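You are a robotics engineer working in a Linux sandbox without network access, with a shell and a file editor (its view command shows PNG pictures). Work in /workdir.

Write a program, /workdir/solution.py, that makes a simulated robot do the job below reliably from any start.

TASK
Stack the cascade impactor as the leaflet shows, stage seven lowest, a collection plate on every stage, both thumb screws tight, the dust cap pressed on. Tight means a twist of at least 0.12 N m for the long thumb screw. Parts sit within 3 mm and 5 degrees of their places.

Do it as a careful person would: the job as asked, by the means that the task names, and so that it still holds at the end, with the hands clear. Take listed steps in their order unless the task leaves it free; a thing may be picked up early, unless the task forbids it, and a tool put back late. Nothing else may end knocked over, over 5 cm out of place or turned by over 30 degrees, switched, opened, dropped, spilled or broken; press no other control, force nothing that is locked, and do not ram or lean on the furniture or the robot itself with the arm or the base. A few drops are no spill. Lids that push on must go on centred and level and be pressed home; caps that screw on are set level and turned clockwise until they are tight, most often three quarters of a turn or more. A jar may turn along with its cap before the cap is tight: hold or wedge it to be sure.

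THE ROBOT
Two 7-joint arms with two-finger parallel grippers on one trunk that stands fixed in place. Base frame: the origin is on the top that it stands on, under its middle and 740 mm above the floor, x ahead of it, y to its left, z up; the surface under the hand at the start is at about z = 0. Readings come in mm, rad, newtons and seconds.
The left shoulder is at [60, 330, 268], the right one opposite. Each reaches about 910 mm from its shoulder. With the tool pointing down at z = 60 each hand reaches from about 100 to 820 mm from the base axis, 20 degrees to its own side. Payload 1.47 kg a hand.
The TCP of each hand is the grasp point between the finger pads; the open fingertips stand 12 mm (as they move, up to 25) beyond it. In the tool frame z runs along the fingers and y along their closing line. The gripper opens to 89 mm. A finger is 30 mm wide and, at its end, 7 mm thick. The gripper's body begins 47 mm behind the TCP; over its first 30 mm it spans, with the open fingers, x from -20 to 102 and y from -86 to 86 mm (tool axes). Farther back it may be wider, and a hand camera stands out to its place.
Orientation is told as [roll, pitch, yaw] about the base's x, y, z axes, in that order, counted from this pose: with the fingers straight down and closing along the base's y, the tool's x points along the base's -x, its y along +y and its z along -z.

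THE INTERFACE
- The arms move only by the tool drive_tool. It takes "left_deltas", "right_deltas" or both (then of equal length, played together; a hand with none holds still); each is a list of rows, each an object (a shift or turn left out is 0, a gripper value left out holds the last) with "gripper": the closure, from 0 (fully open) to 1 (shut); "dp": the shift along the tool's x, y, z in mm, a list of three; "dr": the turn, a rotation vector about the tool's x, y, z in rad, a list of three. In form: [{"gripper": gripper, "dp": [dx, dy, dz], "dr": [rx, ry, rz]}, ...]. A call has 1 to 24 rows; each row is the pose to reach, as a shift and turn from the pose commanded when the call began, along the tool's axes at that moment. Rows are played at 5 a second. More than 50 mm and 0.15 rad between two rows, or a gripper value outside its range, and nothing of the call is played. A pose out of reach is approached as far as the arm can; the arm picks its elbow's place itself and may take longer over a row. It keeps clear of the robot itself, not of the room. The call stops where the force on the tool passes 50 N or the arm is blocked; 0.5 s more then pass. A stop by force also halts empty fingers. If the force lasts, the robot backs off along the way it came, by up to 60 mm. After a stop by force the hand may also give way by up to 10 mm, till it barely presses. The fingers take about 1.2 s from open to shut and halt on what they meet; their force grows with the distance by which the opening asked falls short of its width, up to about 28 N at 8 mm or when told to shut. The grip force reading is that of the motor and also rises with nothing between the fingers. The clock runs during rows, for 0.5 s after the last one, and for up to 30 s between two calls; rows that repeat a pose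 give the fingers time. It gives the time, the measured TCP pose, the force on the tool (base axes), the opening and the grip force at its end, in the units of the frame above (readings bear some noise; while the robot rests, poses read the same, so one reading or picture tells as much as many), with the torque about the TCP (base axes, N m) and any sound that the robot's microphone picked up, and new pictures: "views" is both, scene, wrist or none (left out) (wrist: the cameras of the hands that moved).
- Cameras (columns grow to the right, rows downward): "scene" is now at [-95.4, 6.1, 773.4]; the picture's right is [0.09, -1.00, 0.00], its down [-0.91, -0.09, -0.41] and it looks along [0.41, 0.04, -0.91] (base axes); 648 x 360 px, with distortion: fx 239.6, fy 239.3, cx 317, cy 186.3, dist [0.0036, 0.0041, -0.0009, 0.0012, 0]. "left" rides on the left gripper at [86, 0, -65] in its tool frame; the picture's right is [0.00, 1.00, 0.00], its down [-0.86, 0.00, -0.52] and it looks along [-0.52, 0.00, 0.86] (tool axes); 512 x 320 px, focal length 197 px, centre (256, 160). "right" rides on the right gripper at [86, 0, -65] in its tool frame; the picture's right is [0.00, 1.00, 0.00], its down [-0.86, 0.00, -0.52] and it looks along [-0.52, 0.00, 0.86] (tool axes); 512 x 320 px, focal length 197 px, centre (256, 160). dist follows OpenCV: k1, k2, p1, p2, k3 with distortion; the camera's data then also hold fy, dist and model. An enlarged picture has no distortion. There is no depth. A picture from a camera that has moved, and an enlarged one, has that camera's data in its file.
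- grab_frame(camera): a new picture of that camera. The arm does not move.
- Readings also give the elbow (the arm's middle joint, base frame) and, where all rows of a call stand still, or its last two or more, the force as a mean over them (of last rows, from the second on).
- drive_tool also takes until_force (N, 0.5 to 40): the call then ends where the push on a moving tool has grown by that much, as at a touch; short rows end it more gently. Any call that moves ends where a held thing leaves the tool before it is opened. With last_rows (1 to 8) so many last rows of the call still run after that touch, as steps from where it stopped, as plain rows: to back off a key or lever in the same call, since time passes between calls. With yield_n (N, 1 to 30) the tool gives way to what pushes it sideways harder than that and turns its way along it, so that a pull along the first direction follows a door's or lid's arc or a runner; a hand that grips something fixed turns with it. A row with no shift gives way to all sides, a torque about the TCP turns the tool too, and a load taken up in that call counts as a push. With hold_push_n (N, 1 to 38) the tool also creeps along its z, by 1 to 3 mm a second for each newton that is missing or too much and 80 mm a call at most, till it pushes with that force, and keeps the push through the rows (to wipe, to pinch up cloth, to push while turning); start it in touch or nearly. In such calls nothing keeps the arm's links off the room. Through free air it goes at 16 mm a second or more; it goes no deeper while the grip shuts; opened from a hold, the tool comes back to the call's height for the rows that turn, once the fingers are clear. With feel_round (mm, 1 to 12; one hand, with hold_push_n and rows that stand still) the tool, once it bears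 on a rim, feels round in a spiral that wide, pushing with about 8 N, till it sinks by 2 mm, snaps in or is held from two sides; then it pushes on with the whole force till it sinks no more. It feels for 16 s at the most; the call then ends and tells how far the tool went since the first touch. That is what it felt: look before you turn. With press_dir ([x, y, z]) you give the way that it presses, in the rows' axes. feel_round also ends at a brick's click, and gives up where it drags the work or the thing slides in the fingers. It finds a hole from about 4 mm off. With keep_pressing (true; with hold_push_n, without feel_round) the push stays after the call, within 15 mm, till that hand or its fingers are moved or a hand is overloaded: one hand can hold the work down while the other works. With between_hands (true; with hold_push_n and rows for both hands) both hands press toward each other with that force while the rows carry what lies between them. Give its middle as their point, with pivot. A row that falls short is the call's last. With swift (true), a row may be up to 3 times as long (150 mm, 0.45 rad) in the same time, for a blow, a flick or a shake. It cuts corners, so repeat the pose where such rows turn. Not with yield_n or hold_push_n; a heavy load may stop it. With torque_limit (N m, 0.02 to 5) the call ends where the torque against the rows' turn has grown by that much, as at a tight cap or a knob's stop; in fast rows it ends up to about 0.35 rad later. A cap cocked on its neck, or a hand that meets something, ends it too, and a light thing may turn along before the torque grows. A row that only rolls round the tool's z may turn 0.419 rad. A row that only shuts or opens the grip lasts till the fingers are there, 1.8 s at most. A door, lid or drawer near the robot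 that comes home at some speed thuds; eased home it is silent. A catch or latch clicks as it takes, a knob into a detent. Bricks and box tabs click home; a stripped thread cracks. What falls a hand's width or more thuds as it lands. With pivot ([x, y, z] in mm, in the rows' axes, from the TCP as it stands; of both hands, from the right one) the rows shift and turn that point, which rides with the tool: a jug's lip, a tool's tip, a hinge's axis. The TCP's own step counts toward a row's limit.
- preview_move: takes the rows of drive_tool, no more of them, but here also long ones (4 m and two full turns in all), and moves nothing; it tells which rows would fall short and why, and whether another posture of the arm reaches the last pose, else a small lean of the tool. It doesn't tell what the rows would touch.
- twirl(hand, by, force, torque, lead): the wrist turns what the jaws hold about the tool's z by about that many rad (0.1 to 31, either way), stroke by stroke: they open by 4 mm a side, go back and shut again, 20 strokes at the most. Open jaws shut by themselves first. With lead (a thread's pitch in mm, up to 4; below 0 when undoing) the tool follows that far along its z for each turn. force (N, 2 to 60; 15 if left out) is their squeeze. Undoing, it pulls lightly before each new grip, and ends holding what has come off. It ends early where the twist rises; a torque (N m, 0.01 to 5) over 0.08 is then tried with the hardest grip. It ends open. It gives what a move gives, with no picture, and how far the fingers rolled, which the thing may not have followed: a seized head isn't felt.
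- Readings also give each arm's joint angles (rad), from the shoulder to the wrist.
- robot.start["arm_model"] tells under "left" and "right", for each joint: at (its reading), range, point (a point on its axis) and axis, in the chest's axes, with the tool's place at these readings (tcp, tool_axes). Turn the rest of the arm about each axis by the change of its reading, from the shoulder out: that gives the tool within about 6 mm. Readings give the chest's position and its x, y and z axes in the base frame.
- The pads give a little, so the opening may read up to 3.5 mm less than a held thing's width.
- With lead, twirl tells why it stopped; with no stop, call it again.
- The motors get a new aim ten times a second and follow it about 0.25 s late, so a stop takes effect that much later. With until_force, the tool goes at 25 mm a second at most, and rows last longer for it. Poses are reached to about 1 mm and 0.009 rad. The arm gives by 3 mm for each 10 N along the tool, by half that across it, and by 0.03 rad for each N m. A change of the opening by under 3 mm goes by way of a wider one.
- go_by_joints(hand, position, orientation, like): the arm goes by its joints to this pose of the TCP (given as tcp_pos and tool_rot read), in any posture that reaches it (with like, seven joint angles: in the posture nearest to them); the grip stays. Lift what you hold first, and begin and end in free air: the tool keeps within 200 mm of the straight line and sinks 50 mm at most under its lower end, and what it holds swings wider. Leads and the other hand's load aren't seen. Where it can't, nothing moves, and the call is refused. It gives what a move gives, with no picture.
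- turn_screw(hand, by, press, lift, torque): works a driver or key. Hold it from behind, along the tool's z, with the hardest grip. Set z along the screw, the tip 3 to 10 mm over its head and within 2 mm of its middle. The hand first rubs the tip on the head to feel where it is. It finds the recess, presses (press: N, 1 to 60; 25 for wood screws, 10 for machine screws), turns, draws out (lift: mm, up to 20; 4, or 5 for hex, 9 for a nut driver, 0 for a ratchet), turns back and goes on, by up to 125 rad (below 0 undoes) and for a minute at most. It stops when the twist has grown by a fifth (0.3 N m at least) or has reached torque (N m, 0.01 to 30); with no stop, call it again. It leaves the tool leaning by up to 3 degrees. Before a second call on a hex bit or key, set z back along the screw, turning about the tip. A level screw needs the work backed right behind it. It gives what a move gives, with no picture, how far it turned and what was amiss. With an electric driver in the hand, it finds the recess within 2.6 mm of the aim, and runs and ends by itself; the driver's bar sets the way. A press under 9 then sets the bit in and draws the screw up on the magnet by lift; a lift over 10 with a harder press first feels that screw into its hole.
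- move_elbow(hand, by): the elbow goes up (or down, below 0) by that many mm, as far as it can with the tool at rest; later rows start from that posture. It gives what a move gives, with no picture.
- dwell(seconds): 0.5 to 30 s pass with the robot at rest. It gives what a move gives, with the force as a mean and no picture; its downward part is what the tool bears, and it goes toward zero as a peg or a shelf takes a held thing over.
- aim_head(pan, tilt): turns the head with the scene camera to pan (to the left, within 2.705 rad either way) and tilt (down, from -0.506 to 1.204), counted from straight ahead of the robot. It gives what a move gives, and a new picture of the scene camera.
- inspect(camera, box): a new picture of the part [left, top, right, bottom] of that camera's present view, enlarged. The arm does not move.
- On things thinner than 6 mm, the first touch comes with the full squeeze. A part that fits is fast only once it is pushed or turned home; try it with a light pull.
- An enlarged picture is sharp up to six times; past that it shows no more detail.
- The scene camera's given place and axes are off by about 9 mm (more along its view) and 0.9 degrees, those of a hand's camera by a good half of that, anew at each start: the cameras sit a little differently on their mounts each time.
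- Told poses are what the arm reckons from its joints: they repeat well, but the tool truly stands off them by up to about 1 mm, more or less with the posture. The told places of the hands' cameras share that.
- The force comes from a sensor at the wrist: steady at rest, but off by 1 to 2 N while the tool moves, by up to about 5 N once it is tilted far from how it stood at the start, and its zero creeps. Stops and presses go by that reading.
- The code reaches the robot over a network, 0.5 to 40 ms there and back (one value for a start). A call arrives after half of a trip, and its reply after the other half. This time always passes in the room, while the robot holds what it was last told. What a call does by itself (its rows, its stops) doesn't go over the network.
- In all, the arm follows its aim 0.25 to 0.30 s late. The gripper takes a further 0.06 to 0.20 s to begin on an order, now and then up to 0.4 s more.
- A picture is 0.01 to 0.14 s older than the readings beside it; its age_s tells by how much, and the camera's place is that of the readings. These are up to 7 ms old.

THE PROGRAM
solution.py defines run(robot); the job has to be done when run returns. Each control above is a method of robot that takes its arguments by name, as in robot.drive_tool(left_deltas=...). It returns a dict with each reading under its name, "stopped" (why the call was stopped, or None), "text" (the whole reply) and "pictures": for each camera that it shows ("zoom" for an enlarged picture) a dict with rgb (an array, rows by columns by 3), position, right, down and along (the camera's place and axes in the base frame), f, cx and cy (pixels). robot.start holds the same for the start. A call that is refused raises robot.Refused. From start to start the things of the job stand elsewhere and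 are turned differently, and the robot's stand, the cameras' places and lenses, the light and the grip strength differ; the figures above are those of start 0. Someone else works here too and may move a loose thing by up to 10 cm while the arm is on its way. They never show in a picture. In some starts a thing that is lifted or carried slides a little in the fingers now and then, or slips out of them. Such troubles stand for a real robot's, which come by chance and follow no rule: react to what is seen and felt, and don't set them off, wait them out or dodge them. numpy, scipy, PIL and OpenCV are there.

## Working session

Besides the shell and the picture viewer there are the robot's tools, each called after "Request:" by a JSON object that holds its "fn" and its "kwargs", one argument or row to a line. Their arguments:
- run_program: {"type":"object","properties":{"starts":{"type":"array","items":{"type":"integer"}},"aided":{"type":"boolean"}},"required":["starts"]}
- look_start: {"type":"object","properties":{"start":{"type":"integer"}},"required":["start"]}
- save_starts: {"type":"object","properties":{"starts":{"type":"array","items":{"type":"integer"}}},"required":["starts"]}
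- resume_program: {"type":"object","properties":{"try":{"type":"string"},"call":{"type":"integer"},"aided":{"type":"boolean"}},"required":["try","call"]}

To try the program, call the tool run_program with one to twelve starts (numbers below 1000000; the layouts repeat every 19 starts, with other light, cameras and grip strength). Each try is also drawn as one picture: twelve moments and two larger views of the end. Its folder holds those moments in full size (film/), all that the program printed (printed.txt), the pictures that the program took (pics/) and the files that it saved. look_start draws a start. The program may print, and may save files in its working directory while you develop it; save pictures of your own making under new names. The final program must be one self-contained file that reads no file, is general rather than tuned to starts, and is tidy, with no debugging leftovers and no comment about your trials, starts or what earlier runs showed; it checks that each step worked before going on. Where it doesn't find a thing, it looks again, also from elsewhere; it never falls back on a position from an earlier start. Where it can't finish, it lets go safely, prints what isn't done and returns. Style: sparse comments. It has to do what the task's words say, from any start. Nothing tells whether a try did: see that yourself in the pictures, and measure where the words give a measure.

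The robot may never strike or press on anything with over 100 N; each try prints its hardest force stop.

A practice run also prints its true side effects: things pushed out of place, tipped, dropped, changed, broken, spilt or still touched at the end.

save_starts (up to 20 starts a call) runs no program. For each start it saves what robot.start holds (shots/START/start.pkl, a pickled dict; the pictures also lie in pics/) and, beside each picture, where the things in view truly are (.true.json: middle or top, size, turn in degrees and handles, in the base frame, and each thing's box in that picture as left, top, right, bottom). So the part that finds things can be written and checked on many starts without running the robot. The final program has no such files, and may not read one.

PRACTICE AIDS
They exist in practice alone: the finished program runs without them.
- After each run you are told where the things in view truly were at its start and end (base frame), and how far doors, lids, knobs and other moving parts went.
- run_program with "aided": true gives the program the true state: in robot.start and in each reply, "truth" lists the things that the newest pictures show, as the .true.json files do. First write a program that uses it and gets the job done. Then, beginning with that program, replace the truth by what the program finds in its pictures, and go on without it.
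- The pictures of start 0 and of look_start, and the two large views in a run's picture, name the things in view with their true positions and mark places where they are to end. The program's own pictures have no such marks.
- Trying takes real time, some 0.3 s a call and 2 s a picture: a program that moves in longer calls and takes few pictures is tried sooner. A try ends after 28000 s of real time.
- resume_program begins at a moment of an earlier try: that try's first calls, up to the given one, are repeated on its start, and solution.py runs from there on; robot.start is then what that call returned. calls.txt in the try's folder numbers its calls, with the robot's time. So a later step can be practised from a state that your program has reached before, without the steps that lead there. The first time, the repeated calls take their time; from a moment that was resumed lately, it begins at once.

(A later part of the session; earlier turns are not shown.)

View /workdir/runs/050_start277/film.png

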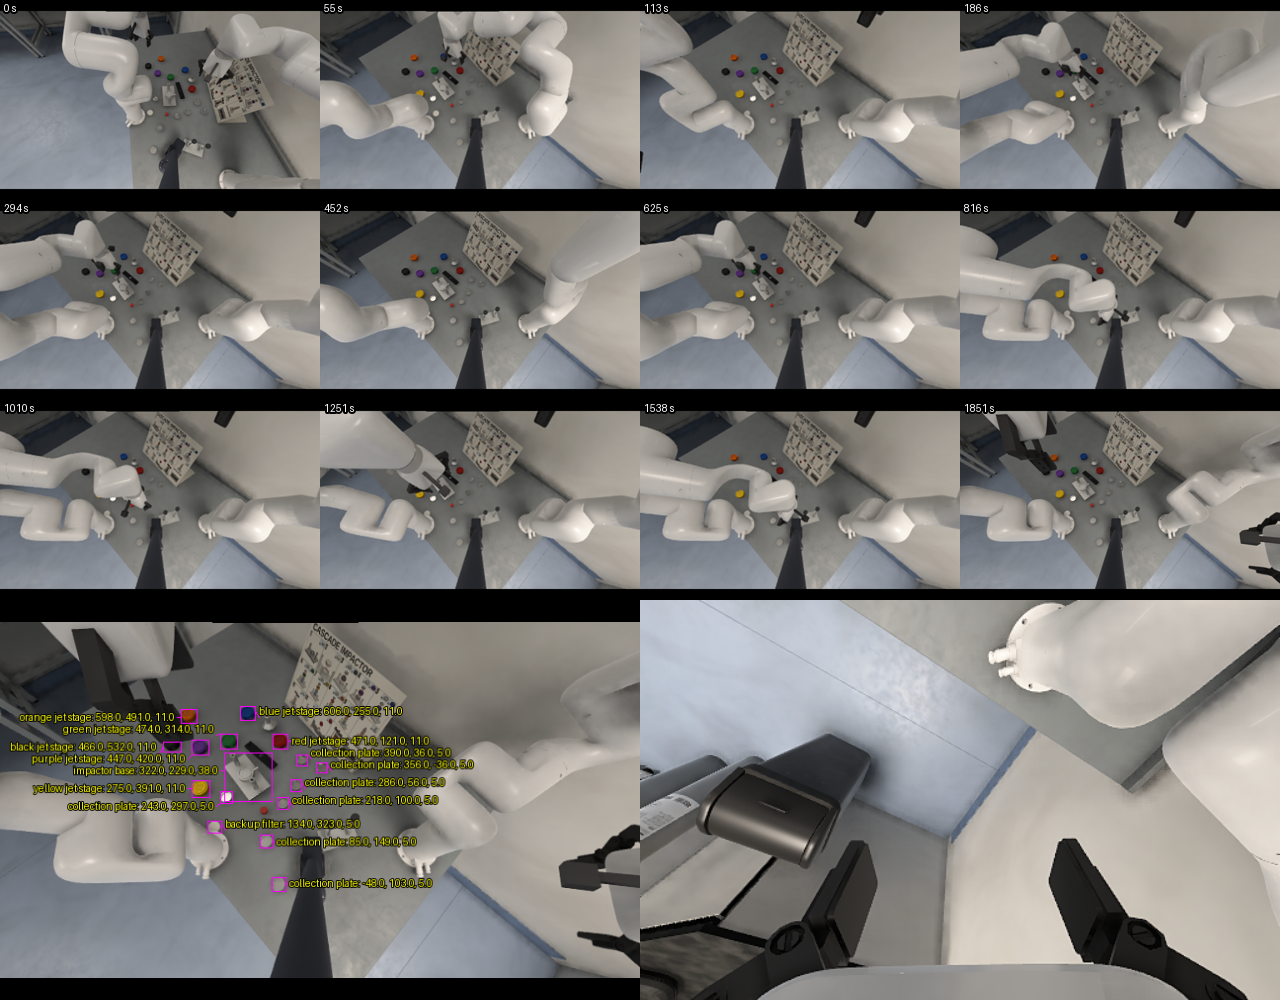

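```bash
cd /workdir && cat src/e_bench.py
```

```text
# ---------------------------------------------------------------- the bench: what stands where, and ways through it

HEAD_TILT = 1.2
HOVER = 115.0
PARTS = (['base', 'filter', 'cone', 'yoke', 'cap', 'screw', 'screw'] + ['plate'] * len(STAGE_ORDER)
         + [f'{colour} stage' for colour in STAGE_ORDER])


def hand_fits(tool, low, high, axes, blocks, margin=1.0):
    hand = np.linspace(low, high, 9)[:, None] + tool[:, :3] @ axes.T
    return (block_distance(hand, blocks) - tool[:, 3]).min() > margin


def way_up(thing, axes):
    """How a hand comes and goes, for each mm of height: along its fingers where a part lies free on the table."""
    return axes[:, 2] / axes[2, 2] if thing and thing.at[2] < 1 else UP


def crowding(gap):
    return np.where(gap > 1, 10 / (np.clip(gap, 1, 30) + 2), np.inf)


class Way:
    """How an arm works at a tool pose: its postures from there up, and where the other arm parks."""

    def __init__(self, arm, cost, tcp, axes, tool, postures):
        self.arm, self.cost, self.tcp, self.axes, self.tool, self.postures = arm, cost, tcp, axes, tool, postures
        self.park = None


class Bench:
    def __init__(self, robot):
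        self.readings = dict(robot.start)
        self.arms = [Arm(robot, hand, self.readings) for hand in SIDE]
        self.call = self.arms[0].call
        self.things, self.fixtures, self.screw_stand, self.stack = [], [], [], []
        self.leaflet = self.cells = self.unseen = self.fallen = None
        self.fell_at = 300 * heading(0)
        self.failed_ways = []
        self.on_table = [np.zeros(3)]

    def other(self, arm):
        return self.arms[arm is self.arms[0]]

    def named(self, name):
        return [thing for thing in self.things if thing.name == name]

    def blocks(self, without=None):
        loose = [b for thing in self.things + self.stack if thing is not without for b in thing.blocks()]
        return MAST_FOOT + ARM_FEET + self.fixtures + self.screw_stand + loose

    def body(self, arm):
        centres, radii = arm_spheres(arm.hand, arm.joints, arm.spheres())
        radii[COLUMN - 1] = SHOULDER_RADIUS
        return np.c_[centres[0], radii]

    def space(self, arm, without=None):
        return Space(arm.hand, arm.spheres(), self.blocks(without), np.vstack([self.body(self.other(arm)), MAST]))

    def go(self, arm, q):
        if np.abs(q - arm.joints).max() < 0.12 and norm(tool_pose(arm.hand, q)[0] - arm.pose[0]) < 4:
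            return
        tcp, axes = arm.aim
        if eased(axes) is not axes:
            arm.move(tcp, eased(axes))
        for _ in range(3):
            if all(arm.jump(step) for step in self.space(arm).route(arm.joints, q)):
                return
        raise Blocked(f'the {arm.hand} arm does not take the posture')

    def parks(self, arm):
        """Folded postures that are clear of the room, the nearest first."""
        q = PARKED + np.arange(-2.8, 2.81, 0.2)[:, None] * np.eye(7)[0]
        q = q[Space(arm.hand, arm.spheres(), self.blocks(), MAST).clearance(q) > 20]
        return q[np.argsort(np.abs(q[:, 0] - arm.joints[0]))]

    def make_room(self, way):
        """Chooses the other arm's posture for a way."""
        centres, radii = arm_spheres(way.arm.hand, way.postures, way.tool)
        centres, radii = centres.reshape(-1, 3), np.tile(radii, len(centres))
        other = self.other(way.arm)
        parks = self.parks(other)
        bodies, sizes = arm_spheres(other.hand, parks, other.spheres())
        by_the_mast = parks[:, 0] > 1.5
        room = np.minimum(sphere_gap(bodies[:, COLUMN:], sizes[COLUMN:], centres, radii), 140 - 85 * by_the_mast)
        way.park = parks[np.argmax(room > 0.9 * room.max() - 3)]
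        way.cost += crowding(leeway(room.max())) - crowding(np.inf)

    def plan(self, arms, poses, tool, lift=HOVER, without=None, raised=0.0):
        """The best way to one of the poses (tcp, axes, cost), straight down from above, or None."""
        blocks, ways = self.blocks(without), []
        heights = np.linspace(raised, lift, 4)
        for arm in arms:
            fixed = np.vstack([self.body(self.other(arm))[:COLUMN], MAST])
            space = Space(arm.hand, tool, blocks, fixed)
            for tcp, axes, cost in poses:
                stops = tcp + np.outer(heights, way_up(without, axes))
                if not hand_fits(tool, stops[0], stops[-1], axes, blocks):
                    continue
                q = postures(arm.hand, stops[-1], eased(axes))
                q = q[ordinary(q)]
                q = q[np.argsort(awkwardness(q))[::2]]
                track = q[:, None]
                for stop in stops[-2 if eased(axes) is axes else -1::-1] if lift else []:
                    if len(track):
                        q, reached = follow(arm.hand, track[:, 0], stop, axes)
                        track = np.concatenate([q[:, None], track], 1)[reached]
                if len(track):
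                    gaps = space.clearance(track.reshape(-1, 7)).reshape(len(track), -1).min(1)
                    costs = cost + (awkwardness(track[:, 0]) + awkwardness(track[:, -1])) / 2
                    for failed in self.failed_ways:
                        if failed.arm is arm and norm(failed.tcp - tcp) < 30:
                            costs += 2 * np.exp(-norm(track[:, -1] - failed.postures[-1]) ** 2)
                            costs += 0.2 + 0.3 * (failed.axes[:, 2] @ axes[:, 2] > 0.99)
                    costs += crowding(gaps)
                    ways += [Way(arm, costs[k], tcp, axes, tool, track[k]) for k in np.argsort(costs)[:7:3]
                             if costs[k] < np.inf]
        best = None
        for way in sorted(ways, key=lambda w: w.cost)[:40]:
            if best and way.cost > best.cost - 0.05:
                break
            self.make_room(way)
            if way.cost < (best.cost if best else np.inf):
                best = way
        return best

    def approach(self, way):
        """Brings the arm to the top of a way; tells whether it is there and can go down."""
        arm = way.arm
        for by_way_of_park in (False, True):
            with suppress(Blocked):
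                if by_way_of_park:
                    self.withdraw(arm)
                self.go(self.other(arm), way.park)
                self.go(arm, way.postures[-1])
                if len(way.postures) == 1 or arm.reaches(way.tcp, way.axes):
                    return True
                break
        DEBUG('FAILED WAY', arm.hand, way.tcp, way.postures[-1], way.cost)
        self.failed_ways.append(way)
        return False

    def withdraw(self, arm):
        """Parks an arm where it is out of the other's way."""
        parks = self.parks(arm)
        parks = parks[np.argsort(np.sin(parks[:, 0]) > 0.5, kind='stable')]
        for park in parks[self.space(arm).clearance(parks) > 10][:7:2]:
            with suppress(Blocked):
                return self.go(arm, park)
        raise Blocked(f'the {arm.hand} arm cannot withdraw')

    # looking

    def in_sight(self, view, points, spheres):
        rays, centres = points - view.position, spheres[:, :3] - view.position
        along = np.maximum(unit(rays) @ centres.T, 0)
        outside = norm(centres) > spheres[:, 3] + 20
        hidden = ((norm(centres) ** 2 - along ** 2 < spheres[:, 3] ** 2) & (along < norm(rays)[:, None]) & outside)
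        heights = np.maximum(np.array([0, 30, 55, 100, 160, 230])[:, None], points[:, 2])
        steps = points + rays * ((heights - points[:, 2]) / np.minimum(rays[:, 2], -1))[..., None]
        walls = self.fixtures + MAST_FOOT
        return view.frames(points) & ~hidden.any(1) & (block_distance(steps, walls).min(0) > -5)

    def covered(self, view, cells, spheres, zoom=1):
        """The places at which a view would show a part whole and large enough."""
        good = legible(view, cells, zoom)
        for corner in 24 * grid([-1, 1], [-1, 1], [0.3]):
            good[good] = self.in_sight(view, cells[good] + corner, spheres)
        return good

    def screens(self):
        """Spheres that hide what lies behind them."""
        stack = [np.r_[thing.at + 9 * UP, 30] for thing in self.stack if thing.kind in (STAGE, CONE, YOKE)]
        knobs = [np.r_[thing.at + 135 * UP, 17] for thing in self.things + self.stack if thing.kind is SCREW]
        return np.vstack([self.body(arm) for arm in self.arms] + [MAST] + stack + knobs)

    def scan(self, view, rough):
        """Brings the map up to date with what a view shows."""
        spheres = self.screens()
        self.unseen[self.covered(view, self.cells, spheres)] *= 0.03
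        self.things = [thing for thing in self.things if rough or thing.kind in (BASE, SCREW)
                       or not self.covered(view, thing.at[None], spheres)[0] or not bare(view, thing.at, 30)]
        for found in detect(view, lambda points: self.in_sight(view, points, spheres), 25 if rough else 5)[::-1]:
            found.rough = rough
            self.note(found)

    def note(self, found):
        if self.stack and (found.kind is BASE or overlap(found, self.named('base')[0])):
            return
        if found.kind is FILTER and self.stack:
            found.kind = PLATE
        if found.kind is not FILTER and self.lacking(found.name) < 1:
            return
        rivals = [thing for thing in self.things if (thing.kind is SCREW) == (found.kind is SCREW) and (
            overlap(thing, found) or found.resembles(thing) and apart(thing.at, found.at) < 36)]
        if self.fallen and found.resembles(self.fallen) and found.kind is not SCREW:
            if not any(found.resembles(thing) for thing in rivals):
                return
        if not all(found.outranks(thing) for thing in rivals):
            return
        if found.kind in (PLATE, FILTER):
            found.filter_votes += 0.9 * sum(thing.filter_votes for thing in rivals)
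            found.kind = FILTER if found.filter_votes > 0 and not self.stack else PLATE
        found.relayed = any(thing.relayed for thing in rivals)
        self.things = [thing for thing in self.things if thing not in rivals] + [found]
        if found.kind not in (PLATE, FILTER):
            near = [thing for thing in self.named(found.name) if apart(thing.at, found.at) < 190 or thing.kind is BASE]
            for moved in near[::-1][self.lacking(found.name):]:
                self.things.remove(moved)
        screws = [thing.at * [1, 1, 0] for thing in self.named('screw')]
        if len(screws) == 2 and abs(apart(*screws) - 70) < 15:
            self.screw_stand = [block(np.mean(screws, 0), STAND_FLOOR, 3, (60, 35), bearing(screws[1] - screws[0]))]
            self.screw_stand += [block(at, STAND_HEIGHT, 12) for at in screws]

    def lacking(self, name):
        """How many parts of this name should still be on the table."""
        used = self.stack + [arm.load.thing for arm in self.arms if arm.load]
        return PARTS.count(name) - sum(thing.name == name for thing in used)

    def mosaic(self, whole, zoom, take):
        """One large view, pieced together from enlarged pictures."""
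        view = View(whole.position, whole.axes, whole.f * zoom, (whole.centre + 0.5) * zoom - 0.5,
                    cv2.resize(whole.rgb, None, fx=zoom, fy=zoom, interpolation=cv2.INTER_CUBIC))
        size = whole.size / zoom * 1.06
        for corner in grid(*np.linspace(0, whole.size - size, zoom).T):
            tile = take(np.r_[corner, corner + size].astype(int).tolist())
            scale = view.f / tile.f
            warp = np.c_[np.eye(2) * scale, view.centre - (tile.centre - 3) * scale]
            sharp = cv2.warpAffine(tile.rgb[3:-3, 3:-3], warp, tuple(view.size.tolist()), borderValue=[np.nan] * 3)
            inside = ~np.isnan(sharp)
            view.rgb[inside] = sharp[inside] * view.rgb[inside].mean() / sharp[inside].mean()
        return view

    def overview(self, pan):
        """What the head sees, at the camera's own size and enlarged."""
        view = View.of(self.call('aim_head', pan=pan, tilt=HEAD_TILT)['pictures']['scene'])
        sharp = self.mosaic(view, 3, lambda box: View.of(
            self.call('inspect', camera='scene', box=box)['pictures']['zoom']))
        view.rgb = cv2.resize(sharp.rgb, tuple(view.size.tolist()), interpolation=cv2.INTER_AREA)
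        return view, sharp

    def survey(self):
        for arm in self.arms:
            azimuth = bearing(arm.pose[0] - shoulder(arm.hand)) * joint_signs(arm.hand)[0]
            arm.jump(DRAWN_IN + [azimuth, 0, 0, 0, 0, 0, arm.joints[6]])
            arm.jump(PARKED + azimuth * np.eye(7)[0])
        for pan in (0.0, 0.5, -0.5):
            view, sharp = self.overview(pan)
            leaflet = self.leaflet = find_leaflet(view)
            if leaflet:
                break
        else:
            raise Trouble('the leaflet and the wall behind it are not in sight')
        wall, facing = find_wall(view, *leaflet)
        self.fixtures = leaflet_blocks(*leaflet) + [block(wall + 500 * heading(facing), 2000, 0, (500, 2000), facing)]
        cells = grid(np.arange(-330, 880, 30.0), np.arange(-930, 931, 30.0), [0.0])
        in_reach = np.min([apart(cells, shoulder(hand)) for hand in SIDE], 0) < 800
        on_table = ((wall - cells) @ heading(facing) < TABLE_DEPTH) & (block_distance(cells, self.blocks()) > 10)
        self.cells = cells[in_reach & on_table]
        self.unseen = np.ones(len(self.cells))
        self.scan(sharp, True)
        for _ in range(8):
            if all(len(self.named(name)) >= PARTS.count(name) for name in PARTS):
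                break
            self.look_elsewhere()
        self.on_table += [thing.at for thing in self.things] + [leaflet[0]]

    def look_elsewhere(self):
        """Looks with a hand's camera from where it shows the most of what is least known; gives the view."""
        places = np.array([thing.at for thing in self.things] + self.on_table)
        weights = self.unseen * (np.exp(-apart(self.cells[:, None], places).min(1) / 90) + 0.01)
        likely = np.argsort(-weights)[:160]
        outlooks = []
        for arm in self.arms:
            fixed = np.vstack([self.body(a)[:COLUMN] for a in self.arms] + [MAST])
            tool = arm.spheres()
            for azimuth, radius, twist in grid(np.arange(-2.8, 2.9, 0.4), [240, 370, 500], [-1.5, 0, 1.5]):
                tcp = shoulder(arm.hand) * [1, 1, 0] + radius * heading(azimuth) + 330 * UP
                axes = down(azimuth + np.pi + twist)
                spheres = np.vstack([fixed, np.c_[tcp + tool[:, :3] @ axes.T, tool[:, 3]]])
                shown = likely[self.covered(arm.camera(tcp, axes), self.cells[likely], spheres, 2)]
                outlooks.append((weights[shown].sum(), arm, tcp, axes, shown))
        for _, arm, tcp, axes, shown in sorted(outlooks, key=lambda outlook: -outlook[0]):
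            way = self.plan([arm], [(tcp, axes, 0)], arm.spheres(), 0)
            if way and way.cost < 1.2 and self.approach(way):
                self.unseen[shown] *= 0.5
                view = self.mosaic(arm.picture(), 2, arm.picture)
                self.scan(view, not arm.calibrated)
                return view
        return None
```

```bash
cd /workdir && ls runs/050_start277 && ls runs/050_start277/pics | wc -l && grep -n -i "block\|stop" runs/050_start277/calls.txt | cut -c1-260 | head -20; head -5 runs/050_start277/calls.txt | cut -c1-300
```

```text
calls.txt
film
film.png
pics
printed.txt
solution.py
1000
1 1.4 s go_by_joints
2 5.0 s go_by_joints
3 6.5 s go_by_joints
4 9.8 s go_by_joints
5 11.3 s aim_head
```

```bash
cd /workdir && cat src/a_geometry.py | sed -n 95,357p
```

```text
JOINT_HIGH = np.array([3.054, 2.059, 3.054, 3.159, 3.054, 3.106, 3.054])
DRAWN_IN = np.array([0, -0.6, 0, 1.9, 0, 1.84, 0])
PARKED = np.array([0, -0.45, 0, 1.3, 0, 2.29, 0])
TUCKED = np.array([0, -0.5, 0, 1.25, 0, 2.65, 0])
FULL_OPENING = 89.0
CAMERA_PLACE = np.array([86.2, 0.0, -65.3])
CAMERA_TILT = 0.5436
CAMERA_AXES = turn(1, -CAMERA_TILT) @ turn(2, np.pi / 2)

# (joint frame, origin: shoulder, elbow or wrist, spheres) of the right arm; the left is its mirror image
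LINKS = [
    (0, 0, beads((0, 0, -250), (0, 0, 0), 48, 32)),
    (1, 0, beads((0, 80, 0), (0, 80, 135), 49)),
    (1, 0, beads((0, 15, 120), (0, 0, 210), 50)),
    (2, 0, beads((25, 5, 255), (52, 15, 293), 48)),
    (3, 1, beads((0, -75, 0), (-77, -70, 125), 44)),
    (3, 1, beads((-77, -10, 120), (-77, 0, 235), 42)),
    (4, 2, beads((0, -45, -65), (0, -55, 0), 34)),
    (5, 2, beads((0, 0, 0), (-38, 0, 0), 39)),
    (5, 2, beads((-76, 0, 0), (-76, 0, 112), 39)),
    (5, 2, np.array([[-76, 0, 148, 48.0]])),
]
SHOULDER_RADIUS = 55.0
COLUMN = len(LINKS[0][2])
INNER_LINKS = sum(len(link[2]) for link in LINKS[:4])
OUTER_LINKS = sum(len(link[2]) for link in LINKS[:6])
ALL_LINKS = sum(len(link[2]) for link in LINKS)


def shoulder(hand):
    return np.array([60.0, 330.0 * SIDE[hand], 268.0])


def joint_signs(hand):
    return np.where(np.arange(7) % 2, 1, -SIDE[hand])


def fingertip(opening):
    """How far the fingertips stand beyond the TCP."""
    return np.sqrt(55.0 ** 2 - (opening / 2 - 9) ** 2) - 30


def hand_spheres(opening, shut=None):
    """The gripper in the tool frame, while its fingers move between two openings."""
    half = opening / 2
    tip = fingertip(opening if shut is None else shut)
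    spheres = [(87, 0, -79, 24), (55, 0, -105, 24), (-46, 0, -100, 23), (0, 0, -72, 26)]
    for s in (1, -1):
        spheres += [(x, s * (half + 4), tip - 4, 4.5) for x in (-11, 0, 11)]
        spheres += [(x, s * (half + 7), tip - z, 7.5) for x in (-8, 8) for z in (18, 33)]
        spheres += [(0, s * (half + 10), tip - 50, 14), (0, s * (half + 22), tip - 63, 14),
                    (0, s * (47 + 0.72 * half), tip - 67 - 0.37 * half, 10),
                    (0, s * 34, -68, 22), (0, s * 42, -94, 29), (0, s * 44, -165, 15)]
    return np.array(spheres, float)


def chain(hand, q):
    """Joint frames, the (shoulder, elbow, wrist) points, the TCP and the tool axes."""
    q = np.asarray(q) * joint_signs(hand)
    frames = [turn(2, q[..., 0])]
    for k in range(1, 7):
        frames.append(frames[-1] @ turn(1 if k % 2 else 2, q[..., k]))
    elbow = shoulder(hand) + frames[2] @ UPPER_ARM
    wrist = elbow + frames[3] @ FOREARM
    points = (np.broadcast_to(shoulder(hand), elbow.shape), elbow, wrist)
    return frames, points, wrist + frames[5] @ WRIST_TO_TCP, frames[6] @ FLANGE


def tool_pose(hand, q):
    return chain(hand, q)[2:]


def arm_spheres(hand, q, tool):
    frames, points, tcp, axes = chain(hand, np.atleast_2d(q))
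    mirror = [1, -SIDE[hand], 1]
    placed = [(frames[f], points[o], s[:, :3] * mirror) for f, o, s in LINKS] + [(axes, tcp, tool[:, :3])]
    centres = np.concatenate([p[:, None] + s @ m.transpose(0, 2, 1) for m, p, s in placed], 1)
    return centres, np.concatenate([link[2][:, 3] for link in LINKS] + [tool[:, 3]])


def joint_room(q):
    return np.minimum(q - JOINT_LOW, JOINT_HIGH - q).min(-1)


def postures(hand, tcp, axes):
    """Joint angles that put the tool at a pose, sampled along the last joint."""
    q7 = np.arange(-3, 3.001, 0.05)
    r6 = axes @ FLANGE @ turn(2, -q7)
    reach = tcp - r6 @ WRIST_TO_TCP - shoulder(hand)
    a, b = norm(UPPER_ARM), norm(FOREARM)
    bend = (norm(reach) ** 2 - a * a - b * b) / (2 * a * b)
    q4 = np.arcsin(UPPER_ARM[0] / a) - np.arcsin(FOREARM[0] / b) + np.arccos(np.clip(bend, -1, 1))
    folded = UPPER_ARM + turn(1, q4) @ FOREARM
    slant = np.arctan2(folded[:, 0], folded[:, 2])
    reach = unit(reach)
    along = (reach * r6[:, :, 1]).sum(1)
    across = r6[:, :, 1] - along[:, None] * reach
    share = -along / np.tan(q4 - slant) / np.maximum(norm(across), 1e-9)
    ok = (np.abs(bend) < 0.985) & (np.abs(share) < 1)
    q7, r6, reach, q4, slant, across, share = (v[ok] for v in (q7, r6, reach, q4, slant, unit(across), share))
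    found = []
    for way in (1, -1):
        out = share[:, None] * across + way * np.sqrt(1 - share ** 2)[:, None] * np.cross(reach, across)
        r3 = np.stack([out, np.cross(reach, out), reach], 2) @ turn(1, -slant)
        wrist = (r3 @ turn(1, q4)).transpose(0, 2, 1) @ r6
        q1, q3 = np.arctan2(r3[:, 1, 2], r3[:, 0, 2]), np.arctan2(r3[:, 2, 1], -r3[:, 2, 0])
        q2 = np.arccos(np.clip(r3[:, 2, 2], -1, 1))
        rest = [q4, np.arctan2(-wrist[:, 0, 1], wrist[:, 1, 1]), np.arctan2(-wrist[:, 2, 0], wrist[:, 2, 2]), q7]
        found += [np.stack([q1, q2, q3] + rest, 1), np.stack([wrap(q1 + np.pi), -q2, wrap(q3 + np.pi)] + rest, 1)]
    q = np.vstack(found) * joint_signs(hand)
    return q[joint_room(q) > 0.04]


def follow(hand, q, tcp, axes):
    """Where postures end up when the tool goes straight to a pose, and whether they get there."""
    for _ in range(12):
        frames, points, at, now = chain(hand, q)
        error = np.c_[(tcp - at) / 300, rotvec(axes @ now.transpose(0, 2, 1))]
        size = norm(error)
        if size.max() < 2e-3:
            break
        pivots = np.stack([points[o] for o in (0, 0, 0, 1, 2, 2)] + [at], 1)
        about = np.stack([m[:, :, 1 if k % 2 else 2] for k, m in enumerate(frames)], 1) * joint_signs(hand)[:, None]
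        rates = np.concatenate([np.cross(about, at[:, None] - pivots) / 300, about], 2)
        step = error * np.minimum(1, 0.12 / np.maximum(size, 1e-9))[:, None]
        q = q + (rates @ np.linalg.solve(rates.transpose(0, 2, 1) @ rates + 1e-3 * np.eye(6), step[..., None]))[..., 0]
    return q, (size < 5e-3) & (joint_room(q) > 0.06) & (q[:, 3] > 0.6)


def awkwardness(q):
    twist = q[:, 2] * np.maximum(np.abs(np.sin(q[:, 1])), 0.4)
    stretched = np.maximum(1.15 - q[:, 3], 0)
    cramped = np.maximum(0.2 - joint_room(q), 0)
    return twist ** 2 + 0.5 * q[:, 4] ** 2 + 0.06 * q[:, 6] ** 2 + 4 * stretched ** 2 + 8 * cramped


def ordinary(q):
    """Whether go_by_joints finds postures again from their tool poses: the wrist ahead, the tool down."""
    frames, points, _, axes = chain('right', q)
    ahead = ((points[2] - points[0]) * frames[0][..., 0]).sum(-1)
    return (ahead > 55) & (axes[..., 2, 2] < -0.65) & (np.abs(q[..., 5] - 1.45) < 1.3)


def eased(axes):
    """Tool axes from which a joint move can start, or at which it can end: not leaning too far."""
    return axes if axes[2, 2] < -0.67 else axes @ turn(1, -0.3 * np.sign(axes[2, 0]))


def pieces(hand, a, b):
    """The stops of a joint move between which the tool's way is nearly straight."""
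    way = tool_pose(hand, np.linspace(a, b, 9))[0]
    if norm(way - np.linspace(way[0], way[-1], 9)).max() < 130 and abs(b[6] - a[6]) < 4.5:
        return [b]
    return pieces(hand, a, (a + b) / 2) + pieces(hand, (a + b) / 2, b)


# ---------------------------------------------------------------- keeping clear

def block(at, top, radius=0.0, half=(0.0, 0.0), yaw=0.0, foot=-50.0):
    """An upright obstacle: a rectangle grown by a radius."""
    return [at[0], at[1], np.cos(yaw), np.sin(yaw), half[0], half[1], radius, foot, top]


def block_distance(points, blocks):
    x, y, c, s, a, b, radius, foot, top = np.array(blocks, np.float32).T
    points = np.asarray(points, np.float32)
    dx, dy, z = points[..., :1] - x, points[..., 1:2] - y, points[..., 2:]
    u, v = np.abs(c * dx + s * dy) - a, np.abs(c * dy - s * dx) - b
    beside = np.sqrt(np.maximum(u, 0) ** 2 + np.maximum(v, 0) ** 2) + np.minimum(np.maximum(u, v), 0) - radius
    over = np.maximum(z - top, foot - z)
    inside = np.minimum(np.maximum(beside, over), 0)
    return (np.sqrt(np.maximum(beside, 0) ** 2 + np.maximum(over, 0) ** 2) + inside).min(-1)


def sphere_gap(a, a_radii, b, b_radii):
    squares = (a * a).sum(-1)[..., None] + (b * b).sum(-1)[..., None, :] - 2 * a @ b.swapaxes(-1, -2)
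    return (np.sqrt(np.maximum(squares, 0)) - a_radii[:, None] - b_radii).min((-1, -2))


def leeway(gap, berth=14.0):
    """What a gap to the robot's own body counts for: its controller keeps a wider berth."""
    return (gap - berth) / 2


MAST = np.vstack([beads((0, 0, 110), (-165, 0, 850), 20, 25), (-125, 0, 810, 100)])
MAST_FOOT = [block((0, 0), 58, 49), block((0, 0), 100, 42), block((-15, 0), 115, 5, (80, 22), 0, 85)]
ARM_FEET = [b for hand in SIDE for b in (block(shoulder(hand), 14, 64),
                                         block(shoulder(hand) - [60, 0, 0], 50, 10, (30, 18)))]


class Space:
    """What one arm, with the spheres of its hand and load, has to keep clear of."""

    def __init__(self, hand, tool, blocks, spheres):
        self.hand, self.tool, self.blocks, self.spheres = hand, tool, blocks, spheres

    def clearance(self, q):
        centres, radii = arm_spheres(self.hand, q, self.tool)
        moving, moving_radii = centres[:, COLUMN:], radii[COLUMN:]
        inner = centres[:, :INNER_LINKS], radii[:INNER_LINKS]
        gaps = [
            (block_distance(moving, self.blocks) - moving_radii).min(1),
            (centres[:, COLUMN:ALL_LINKS + 3, 2] - radii[COLUMN:ALL_LINKS + 3]).min(1) - 8,
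            leeway(sphere_gap(moving, moving_radii, self.spheres[:, :3], self.spheres[:, 3])),
            leeway(sphere_gap(centres[:, OUTER_LINKS:], radii[OUTER_LINKS:], *inner), 20),
        ]
        return np.min(gaps, 0)

    def between(self, a, b):
        return np.linspace(a, b, int(np.abs(b - a) @ [6, 6, 4, 5, 2, 3, 1] / 0.25) + 3)

    def detours(self, ends, count):
        """Postures to go by: folded, with the tool moved off from either end, and random ones between these."""
        nodes = [ends * [1, 0, 0, 0, 0, 0, 1] + folded for folded in (DRAWN_IN, PARKED, TUCKED)]
        offsets = np.vstack([np.outer([70, 160, 280], UP)] + [90 * heading(np.arange(6.0)) + z * UP for z in (0, 120)])
        for end in ends:
            tcp, axes = tool_pose(self.hand, end)
            moved, reached = follow(self.hand, np.tile(end, (len(offsets), 1)), tcp + offsets, axes)
            nodes.append(moved[reached])
        nodes = np.vstack(nodes)
        chance = np.random.default_rng(0)
        mixed = nodes[chance.integers(len(nodes), size=(2, count))].mean(0) + chance.normal(0, 0.25, (count, 7))
        nodes = np.vstack([nodes, mixed])
        return nodes[(joint_room(nodes) > 0.05) & (nodes[:, 3] > 0.7) & ordinary(nodes)]

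    def route(self, start, goal):
        """Postures that lead from start to goal by straight, clear joint moves."""
        ends = np.array([start, goal])
        margins = np.minimum(self.clearance(ends) - 2, 20)
        floor = tool_pose(self.hand, ends)[0][:, 2].min() - 25

        def wanted(q):
            return np.minimum((margins + np.maximum(norm(q[:, None] - ends) - 0.3, 0) * 15).min(1), 16)

        def passable(a, b):
            q = self.between(a, b)
            at = tool_pose(self.hand, q)[0]
            return at[:, 2].min() > floor and np.all(ordinary(q) | (norm(q - start) < 0.7)) and all(
                np.all(self.clearance(q[k::3]) > wanted(q[k::3])) for k in range(3))

        if passable(start, goal):
            return [goal]
        for count in (60, 500):
            extra = self.detours(ends, count)
            nodes = np.vstack([ends, extra[self.clearance(extra) > wanted(extra)]])
            costs = norm((nodes[:, None] - nodes) * [1, 1, 1, 1, 0.6, 0.6, 0.2]) ** (1 + (count > 60)) + 0.25
            checked = set()
            for _ in range(3 * count):
                previous = dijkstra(costs, indices=1, return_predecessors=True)[1]
                if previous[0] < 0:
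                    break
                path = [0]
                while path[-1] != 1:
                    path.append(previous[path[-1]])
                for a, b in zip(path, path[1:]):
                    if (a, b) not in checked and not passable(nodes[a], nodes[b]):
                        costs[a, b] = costs[b, a] = 0
                        break
                    checked.add((a, b))
                else:
                    DEBUG('route', count, _, len(nodes), len(path))
                    return list(nodes[path[1:]])
        raise Blocked(f'no clear way for the {self.hand} arm')
```

```bash
cd /workdir && cat src/f_handling.py
```

```text
# ---------------------------------------------------------------- taking parts up and setting them down

YAWS = np.arange(24) * np.pi / 12
LEANS = ([0.0], [-0.2, 0.25], [-0.4, 0.5, 0.75])
FINGER_GAP = 11.0
RELAY_COST = 0.8


def grasp_pose(kind, at, axes):
    """The TCP for a grasp; leaning fingers take the part near their lower corner."""
    dip = axes[2, 0]
    contact = np.array([-np.clip(40 * dip, -8, 8), 0, fingertip(kind.width)])
    return at + (kind.bite + 5 * abs(dip)) * UP - axes @ contact


def lean_cost(lean):
    return abs(lean) + 0.4 * (abs(lean) > 0.1) + 0.15 * (lean > 0.1)


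def grasp_poses(thing, lean):
    yaws = thing.yaw + np.array([0, np.pi]) if thing.kind in (YOKE, ROD) else YAWS
    return [(grasp_pose(thing.kind, thing.at, axes), axes, lean_cost(lean)) for axes in down(yaws, lean)]


def fingers_for(kind):
    return hand_spheres(kind.width + FINGER_GAP, kind.width)


def ideal_load(kind, lean):
    at, axes = np.zeros(3), down(0, lean)
    return Load(Thing(kind, at), (grasp_pose(kind, at, axes), axes), at, np.eye(3))


def yaw_of(axes):
    return bearing(axes[:, 1]) - np.pi / 2


class Handling(Bench):
    def calibrate(self, arm):
        """Finds how the camera sits on the hand by looking at one part from several sides."""
        marks = [thing for thing in self.things if thing.kind not in (BASE, YOKE)]
        for mark in sorted(marks, key=lambda t: abs(apart(t.at, shoulder(arm.hand)) - 380) - 300 * (t.kind is STAGE)):
            outward = bearing(mark.at - shoulder(arm.hand)) + np.pi
            tcp = mark.at + (mark.kind.height + 130) * UP
            ways = [self.plan([arm], [(tcp, down(outward + twist), 0)], arm.spheres(), 90) for twist in (-1.7, 0, 1.7)]
            if all(way and way.cost < 1 for way in ways):
                break
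        else:
            raise Blocked(f'nothing to calibrate the {arm.hand} camera on')
        top = mark.kind.height * UP
        sightings, done = [], set()
        for slack, (side, way), level in product((30, 45), enumerate(ways), (-1, 0)):
            if (side, level) not in done and self.approach(way):
                self.go(arm, way.postures[level])
                view = arm.close_up(mark.at + mark.kind.outline[:, 0], slack - 2 + mark.kind.border)
                seen = examine(view, mark.kind, mark.at, slack, 30)
                if seen:
                    at = view.fit(seen.kind.outline, seen.at, np.eye(3), 2, 6)[0]
                    sightings.append((view.told, (at + top - view.position) @ view.axes))
                    mark.at[:2] = np.mean([told.position + told.axes @ point for told, point in sightings], 0)[:2]
                    done.add((side, level))

        def misfit(x):
            rows = [x[:3] / [6, 6, 12], x[3:6] / 0.012, [(x[8] - mark.at[2] - top[2]) / 0.5]]
            for told, point in sightings:
                view = arm.mounted(told, x[:6])
                expected = (x[6:] - view.position) @ view.axes
                rows += [(expected[:2] / expected[2] * point[2] - point[:2]) / 0.12, [expected[2] - point[2]]]
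            return np.concatenate(rows)

        fit = least_squares(misfit, np.r_[arm.mount, mark.at + top], loss='soft_l1', x_scale='jac')
        DEBUG('calib', arm.hand, mark.name, len(sightings), fit.x[:3], fit.x[3:6] * 1000, fit.x[6:], fit.fun[7:])
        if len(sightings) < 5 or np.any(np.sort(np.abs(fit.fun[7:]))[-2:] > [6, 12]):
            self.doubt(mark.at)
            self.failed_ways += ways
            raise Trouble(f'the {arm.hand} camera could not be calibrated')
        arm.mount, arm.calibrated = fit.x[:6], True

    def reach(self, planner, opening):
        """Brings an empty hand to the top of a way that the planner gives, and gives that way."""
        for way in filter(None, (planner() for _ in range(5))):
            if not way.arm.calibrated:
                self.calibrate(way.arm)
            elif way.arm.grip(opening) and self.approach(way):
                return way
        raise Blocked('no hand gets there')

    def doubt(self, at):
        self.unseen = np.maximum(self.unseen, 20 * np.exp(-(apart(self.cells, at) / 110) ** 2))

    def find(self, name):
        for look in range(8):
            if self.named(name):
                return self.named(name)
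            if look == 2:
                for arm in self.arms:
                    with suppress(Blocked):
                        self.withdraw(arm)
                self.unseen = np.maximum(self.unseen, 1)
                self.scan(self.overview(0.0)[1], True)
            else:
                self.look_elsewhere()
        colour, _, noun = name.rpartition(' ')
        self.fallen = next((Thing(kind, self.fell_at, colour=colour) for kind in SECTIONS if kind.name == noun), None)
        raise Trouble(f'the {name} is nowhere to be seen')

    def plan_grasp(self, thing, arms, lean=0.0):
        lift = 80 if thing.kind is SCREW else HOVER
        return self.plan(arms, grasp_poses(thing, lean), fingers_for(thing.kind), lift, thing)

    def plan_release(self, arms, load, at, yaws, lift=HOVER):
        poses = [(*load.tool_pose(at, yaw), lean_cost(load.lean)) for yaw in yaws]
        return self.plan(arms, poses, fingers_for(load.thing.kind), lift, raised=8)

    def placers(self, kind, goal, yaws, lift):
        """The (arm, lean) grasps with which a part can be put in its place, the best first, with their extra cost."""
        costs = {}
        for leans in LEANS:
            for arm, lean in product(self.arms, leans):
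                way = self.plan_release([arm], ideal_load(kind, lean), goal, yaws, lift)
                if way and not (kind is SCREW and lean > 0.3):
                    costs[arm, lean] = way.cost
            if kind is not SCREW and min(costs.values(), default=9) < 1.4:
                break
        if not costs:
            raise Blocked(f'no hand gets at the place of the {kind.name}')
        return {grasp: costs[grasp] - min(costs.values()) for grasp in sorted(costs, key=costs.get)}

    def choose(self, things, placers):
        """The part to take and the way to it, by a grasp that can also place it where possible."""
        best, choice = np.inf, None
        for leans, thing in product(LEANS, things):
            relay = np.inf if thing.kind is SCREW else RELAY_COST + 2 * thing.relayed
            for arm, lean in product(self.arms, leans):
                onward = min(placers.get((arm, lean), np.inf), relay)
                way = onward + lean_cost(lean) + 0.3 < best and self.plan_grasp(thing, [arm], lean)
                if way and way.cost + onward < best:
                    best, choice = way.cost + onward, (thing, way)
            if best < 1.4 + lean_cost(leans[0]) - any(lean for _, lean in list(placers)[:1]):
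                break
        if not choice:
            self.reconsider(things[0])
            raise Blocked(f'no hand gets at the {things[0].name}')
        return choice

    def reconsider(self, thing):
        """Looks again for a part that is out of reach, and trims the margin round the leaflet if it stands in that."""
        gap = block_distance(thing.at, leaflet_blocks(*self.leaflet, 0)) - thing.kind.width / 2
        self.fixtures[:-1] = leaflet_blocks(*self.leaflet, np.clip(gap, -8, 8))
        self.doubt(thing.at)
        self.look_elsewhere()
        for yoke in self.named('yoke') if thing.kind is YOKE else []:
            if not self.plan_grasp(yoke, self.arms):
                yoke.at = yoke.at + self.pull_clear(yoke)

    def drag(self, arm, kind, by, force):
        """Slides the grasped part over the table, lets go, and tells how far the hand got with it."""
        start = arm.pose[0]
        arm.shift(by, step=3, until_force=force)
        by = (arm.pose[0] - start) * [1, 1, 0]
        DEBUG('dragged', kind.name, by, arm.read('force'), arm.read('moment'))
        arm.grip(kind.width + FINGER_GAP)
        arm.shift(HOVER * UP, step=15)
        return by

    def pull_clear(self, thing):
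        """Drags a long part, by any stretch that a hand gets at, to where it has more room; gives the shift."""
        kind, blocks, shifts = thing.kind, self.blocks(thing), 35 * heading(YAWS)
        along = np.outer(np.linspace(-0.8, 0.8, 9) * kind.length, heading(thing.yaw))
        poses = [pose for at, lean in product(thing.at + along[2:-2], (0.0, -0.2, 0.25, 0.5))
                 for pose in grasp_poses(Thing(kind, at, thing.yaw), lean)]
        way = self.reach(partial(self.plan, self.arms, poses, fingers_for(kind), HOVER, thing), 50)
        if not self.grasp(way.arm, thing, way.axes, way.tcp):
            self.failed_ways.append(way)
            raise Trouble(f'the {thing.name} could not be pulled clear')
        q, reached = follow(way.arm.hand, np.array([way.arm.joints] * len(shifts)), way.tcp + shifts, way.axes)
        free = reached & (self.space(way.arm, thing).clearance(q) > 1)
        room = sum(block_distance(thing.at + along + shifts[:, None] + z * UP, blocks).min(1) for z in (0, 150))
        return self.drag(way.arm, kind, shifts[np.argmax(room + 1000 * free)] * free.any(), 8)

    def pick(self, name, placers):
        """Takes a part up, and gives the arm that holds it."""
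        for _ in range(9):
            base = self.find('base')[0]
            things = sorted(self.find(name), key=lambda t: (not t.relayed, apart(t.at, base.at)))
            thing, way = self.choose(things, placers)
            arm, kind, planned = way.arm, thing.kind, thing.at.copy()
            if not arm.calibrated:
                self.calibrate(arm)
                continue
            arm.grip(max(kind.width + FINGER_GAP, 50))
            if not self.approach(way):
                continue
            self.scan(arm.picture(), False)
            thing = min(self.named(name) or [thing], key=lambda t: apart(t.at, planned))
            if apart(thing.at, planned) > 25:
                continue
            slack = 22 if thing.rough else 8
            view = arm.close_up(thing.at + kind.outline[:, 0] @ turn(2, thing.yaw).T, slack + kind.border)
            seen = examine(view, kind, thing.at, slack, 4, thing.yaw)
            DEBUG('seen', name, arm.hand, planned, seen and (seen.name, seen.at, round(seen.score, 2)), 'cost %.2f' % way.cost, way.postures[0])
            if not seen or not seen.resembles(thing):
                self.things = [t for t in self.things if t is not thing]
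                self.doubt(planned)
                self.failed_ways.append(way)
                continue
            top = seen.at + kind.height * UP
            seen.at = view.on_plane(view.pixels(top), planned[2] + kind.height) - kind.height * UP
            self.note(seen)
            if thing in self.things:
                self.things[self.things.index(thing)] = seen
            if seen.name == name:
                if self.take(arm, seen, way.axes):
                    return arm
                self.failed_ways.append(way)
        raise Trouble(f'the {name} could not be taken up')

    def grasp(self, arm, thing, axes, tcp=None, wider=1.5):
        """Shuts the fingers on a part that stands below the hand; goes back up if that does not work."""
        kind = thing.kind
        tcp, rise = grasp_pose(kind, thing.at, axes) if tcp is None else tcp, way_up(thing, axes)
        above = tcp + (arm.aim[0] - tcp)[2] * rise
        if not hand_fits(fingers_for(kind), tcp, above, axes, self.blocks(thing), -1):
            return False
        if not (arm.reaches(tcp, axes) and arm.move(above, axes)):
            return False
        arm.grip(kind.width + FINGER_GAP)
        there = arm.move(tcp + 45 * rise, step=20) and arm.move(tcp, step=5, until_force=5)
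        if there:
            arm.settle(np.zeros(3), tcp, 0.8, level=True)
        width = arm.grip(0) if there else 0
        DEBUG('grip', there, width, arm.read('finger_force'), arm.read('force'), arm.pose[0] - tcp)
        if -4.5 < width - kind.width < wider:
            return True
        arm.grip(kind.width + FINGER_GAP)
        arm.move(above)
        return False

    def take(self, arm, thing, axes):
        """Grasps a part and lifts it; tells whether that worked."""
        if thing.kind is YOKE:
            axes = turn(2, wrap(thing.yaw - yaw_of(axes), np.pi)) @ axes
        height = arm.aim[0][2]
        if not self.grasp(arm, thing, axes):
            return False
        arm.load = Load(thing, arm.pose, thing.at, turn(2, yaw_of(axes)))
        arm.load.at[1], arm.load.axes = 0, axes.T @ turn(2, yaw_of(axes))
        self.things = [other for other in self.things if other is not thing and self.lacking(other.name)]
        arm.shift((height - arm.aim[0][2]) * way_up(thing, axes), step=12)
        return True

    def check_load(self, arm):
        thing = arm.load.thing
        if not arm.holds():
            raise Dropped(f'the {thing.name} has slipped out')
        if thing.kind is SCREW and arm.load.lean < -0.3:
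            self.measure_knob(arm)
        elif thing is not self.fallen:
            self.measure_load(arm)
        if thing.kind is SCREW:
            self.check_tip(arm, arm.close_up(arm.on_load(SCREW_TIP[:, 0]), 27), 22)

    def measure_knob(self, arm):
        """Measures how far along its axis a screw sits in the fingers, from the side."""
        view, up = arm.close_up(arm.on_load(SCREW.waist * UP), 40), arm.load.axes.T[2:]
        tcp, axes = view.tool
        tips = arm.load.at + np.linspace(-5, 5, 51)[:, None] * up
        arm.load.at = tips[support([view], SCREW, tcp + (tips + SCREW.waist * up) @ axes.T, up @ axes.T, 0).argmax()]

    def measure_load(self, arm):
        """Measures how the part sits in the fingers."""
        load, kind = arm.load, arm.load.thing.kind
        view = arm.close_up(arm.on_load(kind.outline[:, 0]), kind.border + 3)
        tcp, axes = view.tool
        at, turned, score = view.fit(kind.outline, tcp + axes @ load.at, axes @ load.axes, (kind.length / 2, 1.5), 8)
        tipped = view.fit(kind.outline, at, turned, (3, 0.5), 4, (0, 0.3, 0))
        DEBUG('load', load.at, (at - tcp) @ axes, round(score, 2), (tipped[0] - tcp) @ axes, rotvec(turned.T @ tipped[1])[1].round(3), round(tipped[2], 2))
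        if kind is not SCREW and tipped[2] > 1.15 * score and norm(rotvec(turned.T @ tipped[1])) > 0.03:
            at, turned, score = tipped
        if score < 0.15:
            raise Trouble(f'the {load.thing.name} sits badly in the fingers')
        arm.load = Load(load.thing, view.tool, at, turned)

    def check_tip(self, arm, view, slack):
        """Measures how the held screw slants."""
        tcp, axes = view.tool
        at, turned = tcp + axes @ arm.load.at, axes @ arm.load.axes
        fits = [view.fit(SCREW_TIP, at, turned, (reach, slack), pivot=np.zeros(3)) for reach in {slack, min(slack, 6)}]
        tip, _, score = max(fits, key=lambda fit: fit[2] / (1 + (norm(fit[0] - at) / 40) ** 2))
        DEBUG('tip', (tip - tcp) @ axes, score)
        if score < 0.2:
            raise Trouble('the screw sits badly in the fingers')
        knob = at + SCREW.height * turned[:, 2]
        up = unit(knob - tip)
        arm.load = Load(arm.load.thing, view.tool, knob - SCREW.height * up, spin(np.cross(turned[:, 2], up)) @ turned)

    def lower(self, arm, goal, yaw, entry, force=5.0):
        """Lowers the load until it touches, and tells how far above the goal that is."""
        tcp, axes = arm.load.tool_pose(goal, yaw)
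        if not (arm.move(np.r_[tcp[:2], arm.aim[0][2]], axes) and arm.move(tcp + (entry + 22) * UP, step=15)):
            raise Trouble(f'the way down with the {arm.load.thing.name} was cut short')
        if arm.move(tcp + entry * UP, step=4, until_force=force):
            arm.settle(arm.load.at, goal)
            arm.shift(-(entry + 4) * UP, step=0.8, until_force=force)
        return arm.height_over(goal)

    def let_go(self, arm, rise=HOVER):
        thing, arm.load = arm.load.thing, None
        arm.grip(thing.kind.width + FINGER_GAP)
        arm.shift(rise * UP, step=15)
        return thing

    def room(self, kind, spots, yaws):
        """The gap round a part that is set down at each of these spots with each of these turns."""
        along = np.unique(np.linspace(-0.55, 0.55, 5) * (kind.length - kind.width))
        points = spots[..., None, None, :] + heading(yaws)[:, None] * along[:, None] - 20 * UP
        return block_distance(points, self.blocks()).min(-1) - kind.width / 2

    def free_spots(self, kind, arms):
        hull = cv2.convexHull(np.array(self.on_table)[:, :2].astype(np.float32))
        cells = grid(np.arange(100, 650, 12.0), np.arange(-650, 651, 12.0), [0.0])
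        cells = cells[[cv2.pointPolygonTest(hull, tuple(cell[:2]), False) > 0 for cell in cells]]
        cells = cells[apart(cells, self.named('base')[0].at) > 120]
        room = self.room(kind, cells, YAWS[:12 if kind is YOKE else 1]).max(1)
        from_tall = block_distance(cells + 70 * UP, [b for b in self.blocks() if b[-1] > 70])
        strain = sum(np.maximum(np.abs(apart(cells, shoulder(arm.hand)) - 400) - 120, 0) for arm in arms)
        merit = np.minimum(room, 35) + np.minimum(from_tall, 140) / 2 - strain / 4 - apart(cells, arms[0].pose[0]) / 50
        return distinct(cells[room > 10][np.argsort(-merit[room > 10])], 40, 10)

    def plan_put_down(self, arm, spot):
        kind = arm.load.thing.kind
        yaws = YAWS + wrap(arm.load.thing.yaw, YAWS[1])
        if kind is not SCREW:
            yaws = yaws[self.room(kind, spot, yaws) > 8]
        return self.plan_release([arm], arm.load, spot, yaws)

    def good_spots(self, arm, placers):
        """Spots for the load, first those from which one of these grasps takes it on easily."""
        thing, grasps, spare = arm.load.thing, list(placers.items())[:3], []
        for spot in self.free_spots(thing.kind, [arm] + [taker for (taker, _), _ in grasps[:1]]):
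            way = self.plan_put_down(arm, spot)
            if way:
                there = Thing(thing.kind, spot, yaw_of(way.axes))
                onward = [(self.plan_grasp(there, [taker], lean), extra - lean_cost(lean))
                          for (taker, lean), extra in grasps]
                cost = min((grasp.cost + extra if grasp else np.inf for grasp, extra in onward), default=0)
                cost += way.cost - lean_cost(arm.load.lean)
                if cost < 1.5:
                    yield spot
                else:
                    spare.append((cost, spot))
        yield from (spot for _, spot in sorted(spare, key=lambda entry: entry[0])[:4])
        yield thing.at * [1, 1, 0]

    def set_aside(self, arm, placers):
        thing = arm.load.thing
        for spot in [thing.at] * 3 if thing.kind is SCREW else self.good_spots(arm, placers):
            way = self.plan_put_down(arm, spot)
            if not way or not self.approach(way):
                continue
            self.scan(arm.picture(), False)
            if thing.kind is not SCREW and self.room(thing.kind, spot, np.array([yaw_of(way.axes)])) < 4:
                continue
            self.check_load(arm)
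            gap = self.lower(arm, spot, yaw_of(way.axes), STAND_HEIGHT if thing.kind is SCREW else 4)
            DEBUG('aside', spot, gap, way.cost)
            if gap > 4:
                arm.shift((HOVER - gap) * UP)
                continue
            self.let_go(arm)
            thing.at, thing.yaw, thing.relayed = spot.copy(), yaw_of(way.axes), True
            self.things.append(thing)
            return
        raise Blocked(f'no free spot for the {thing.name}')
```

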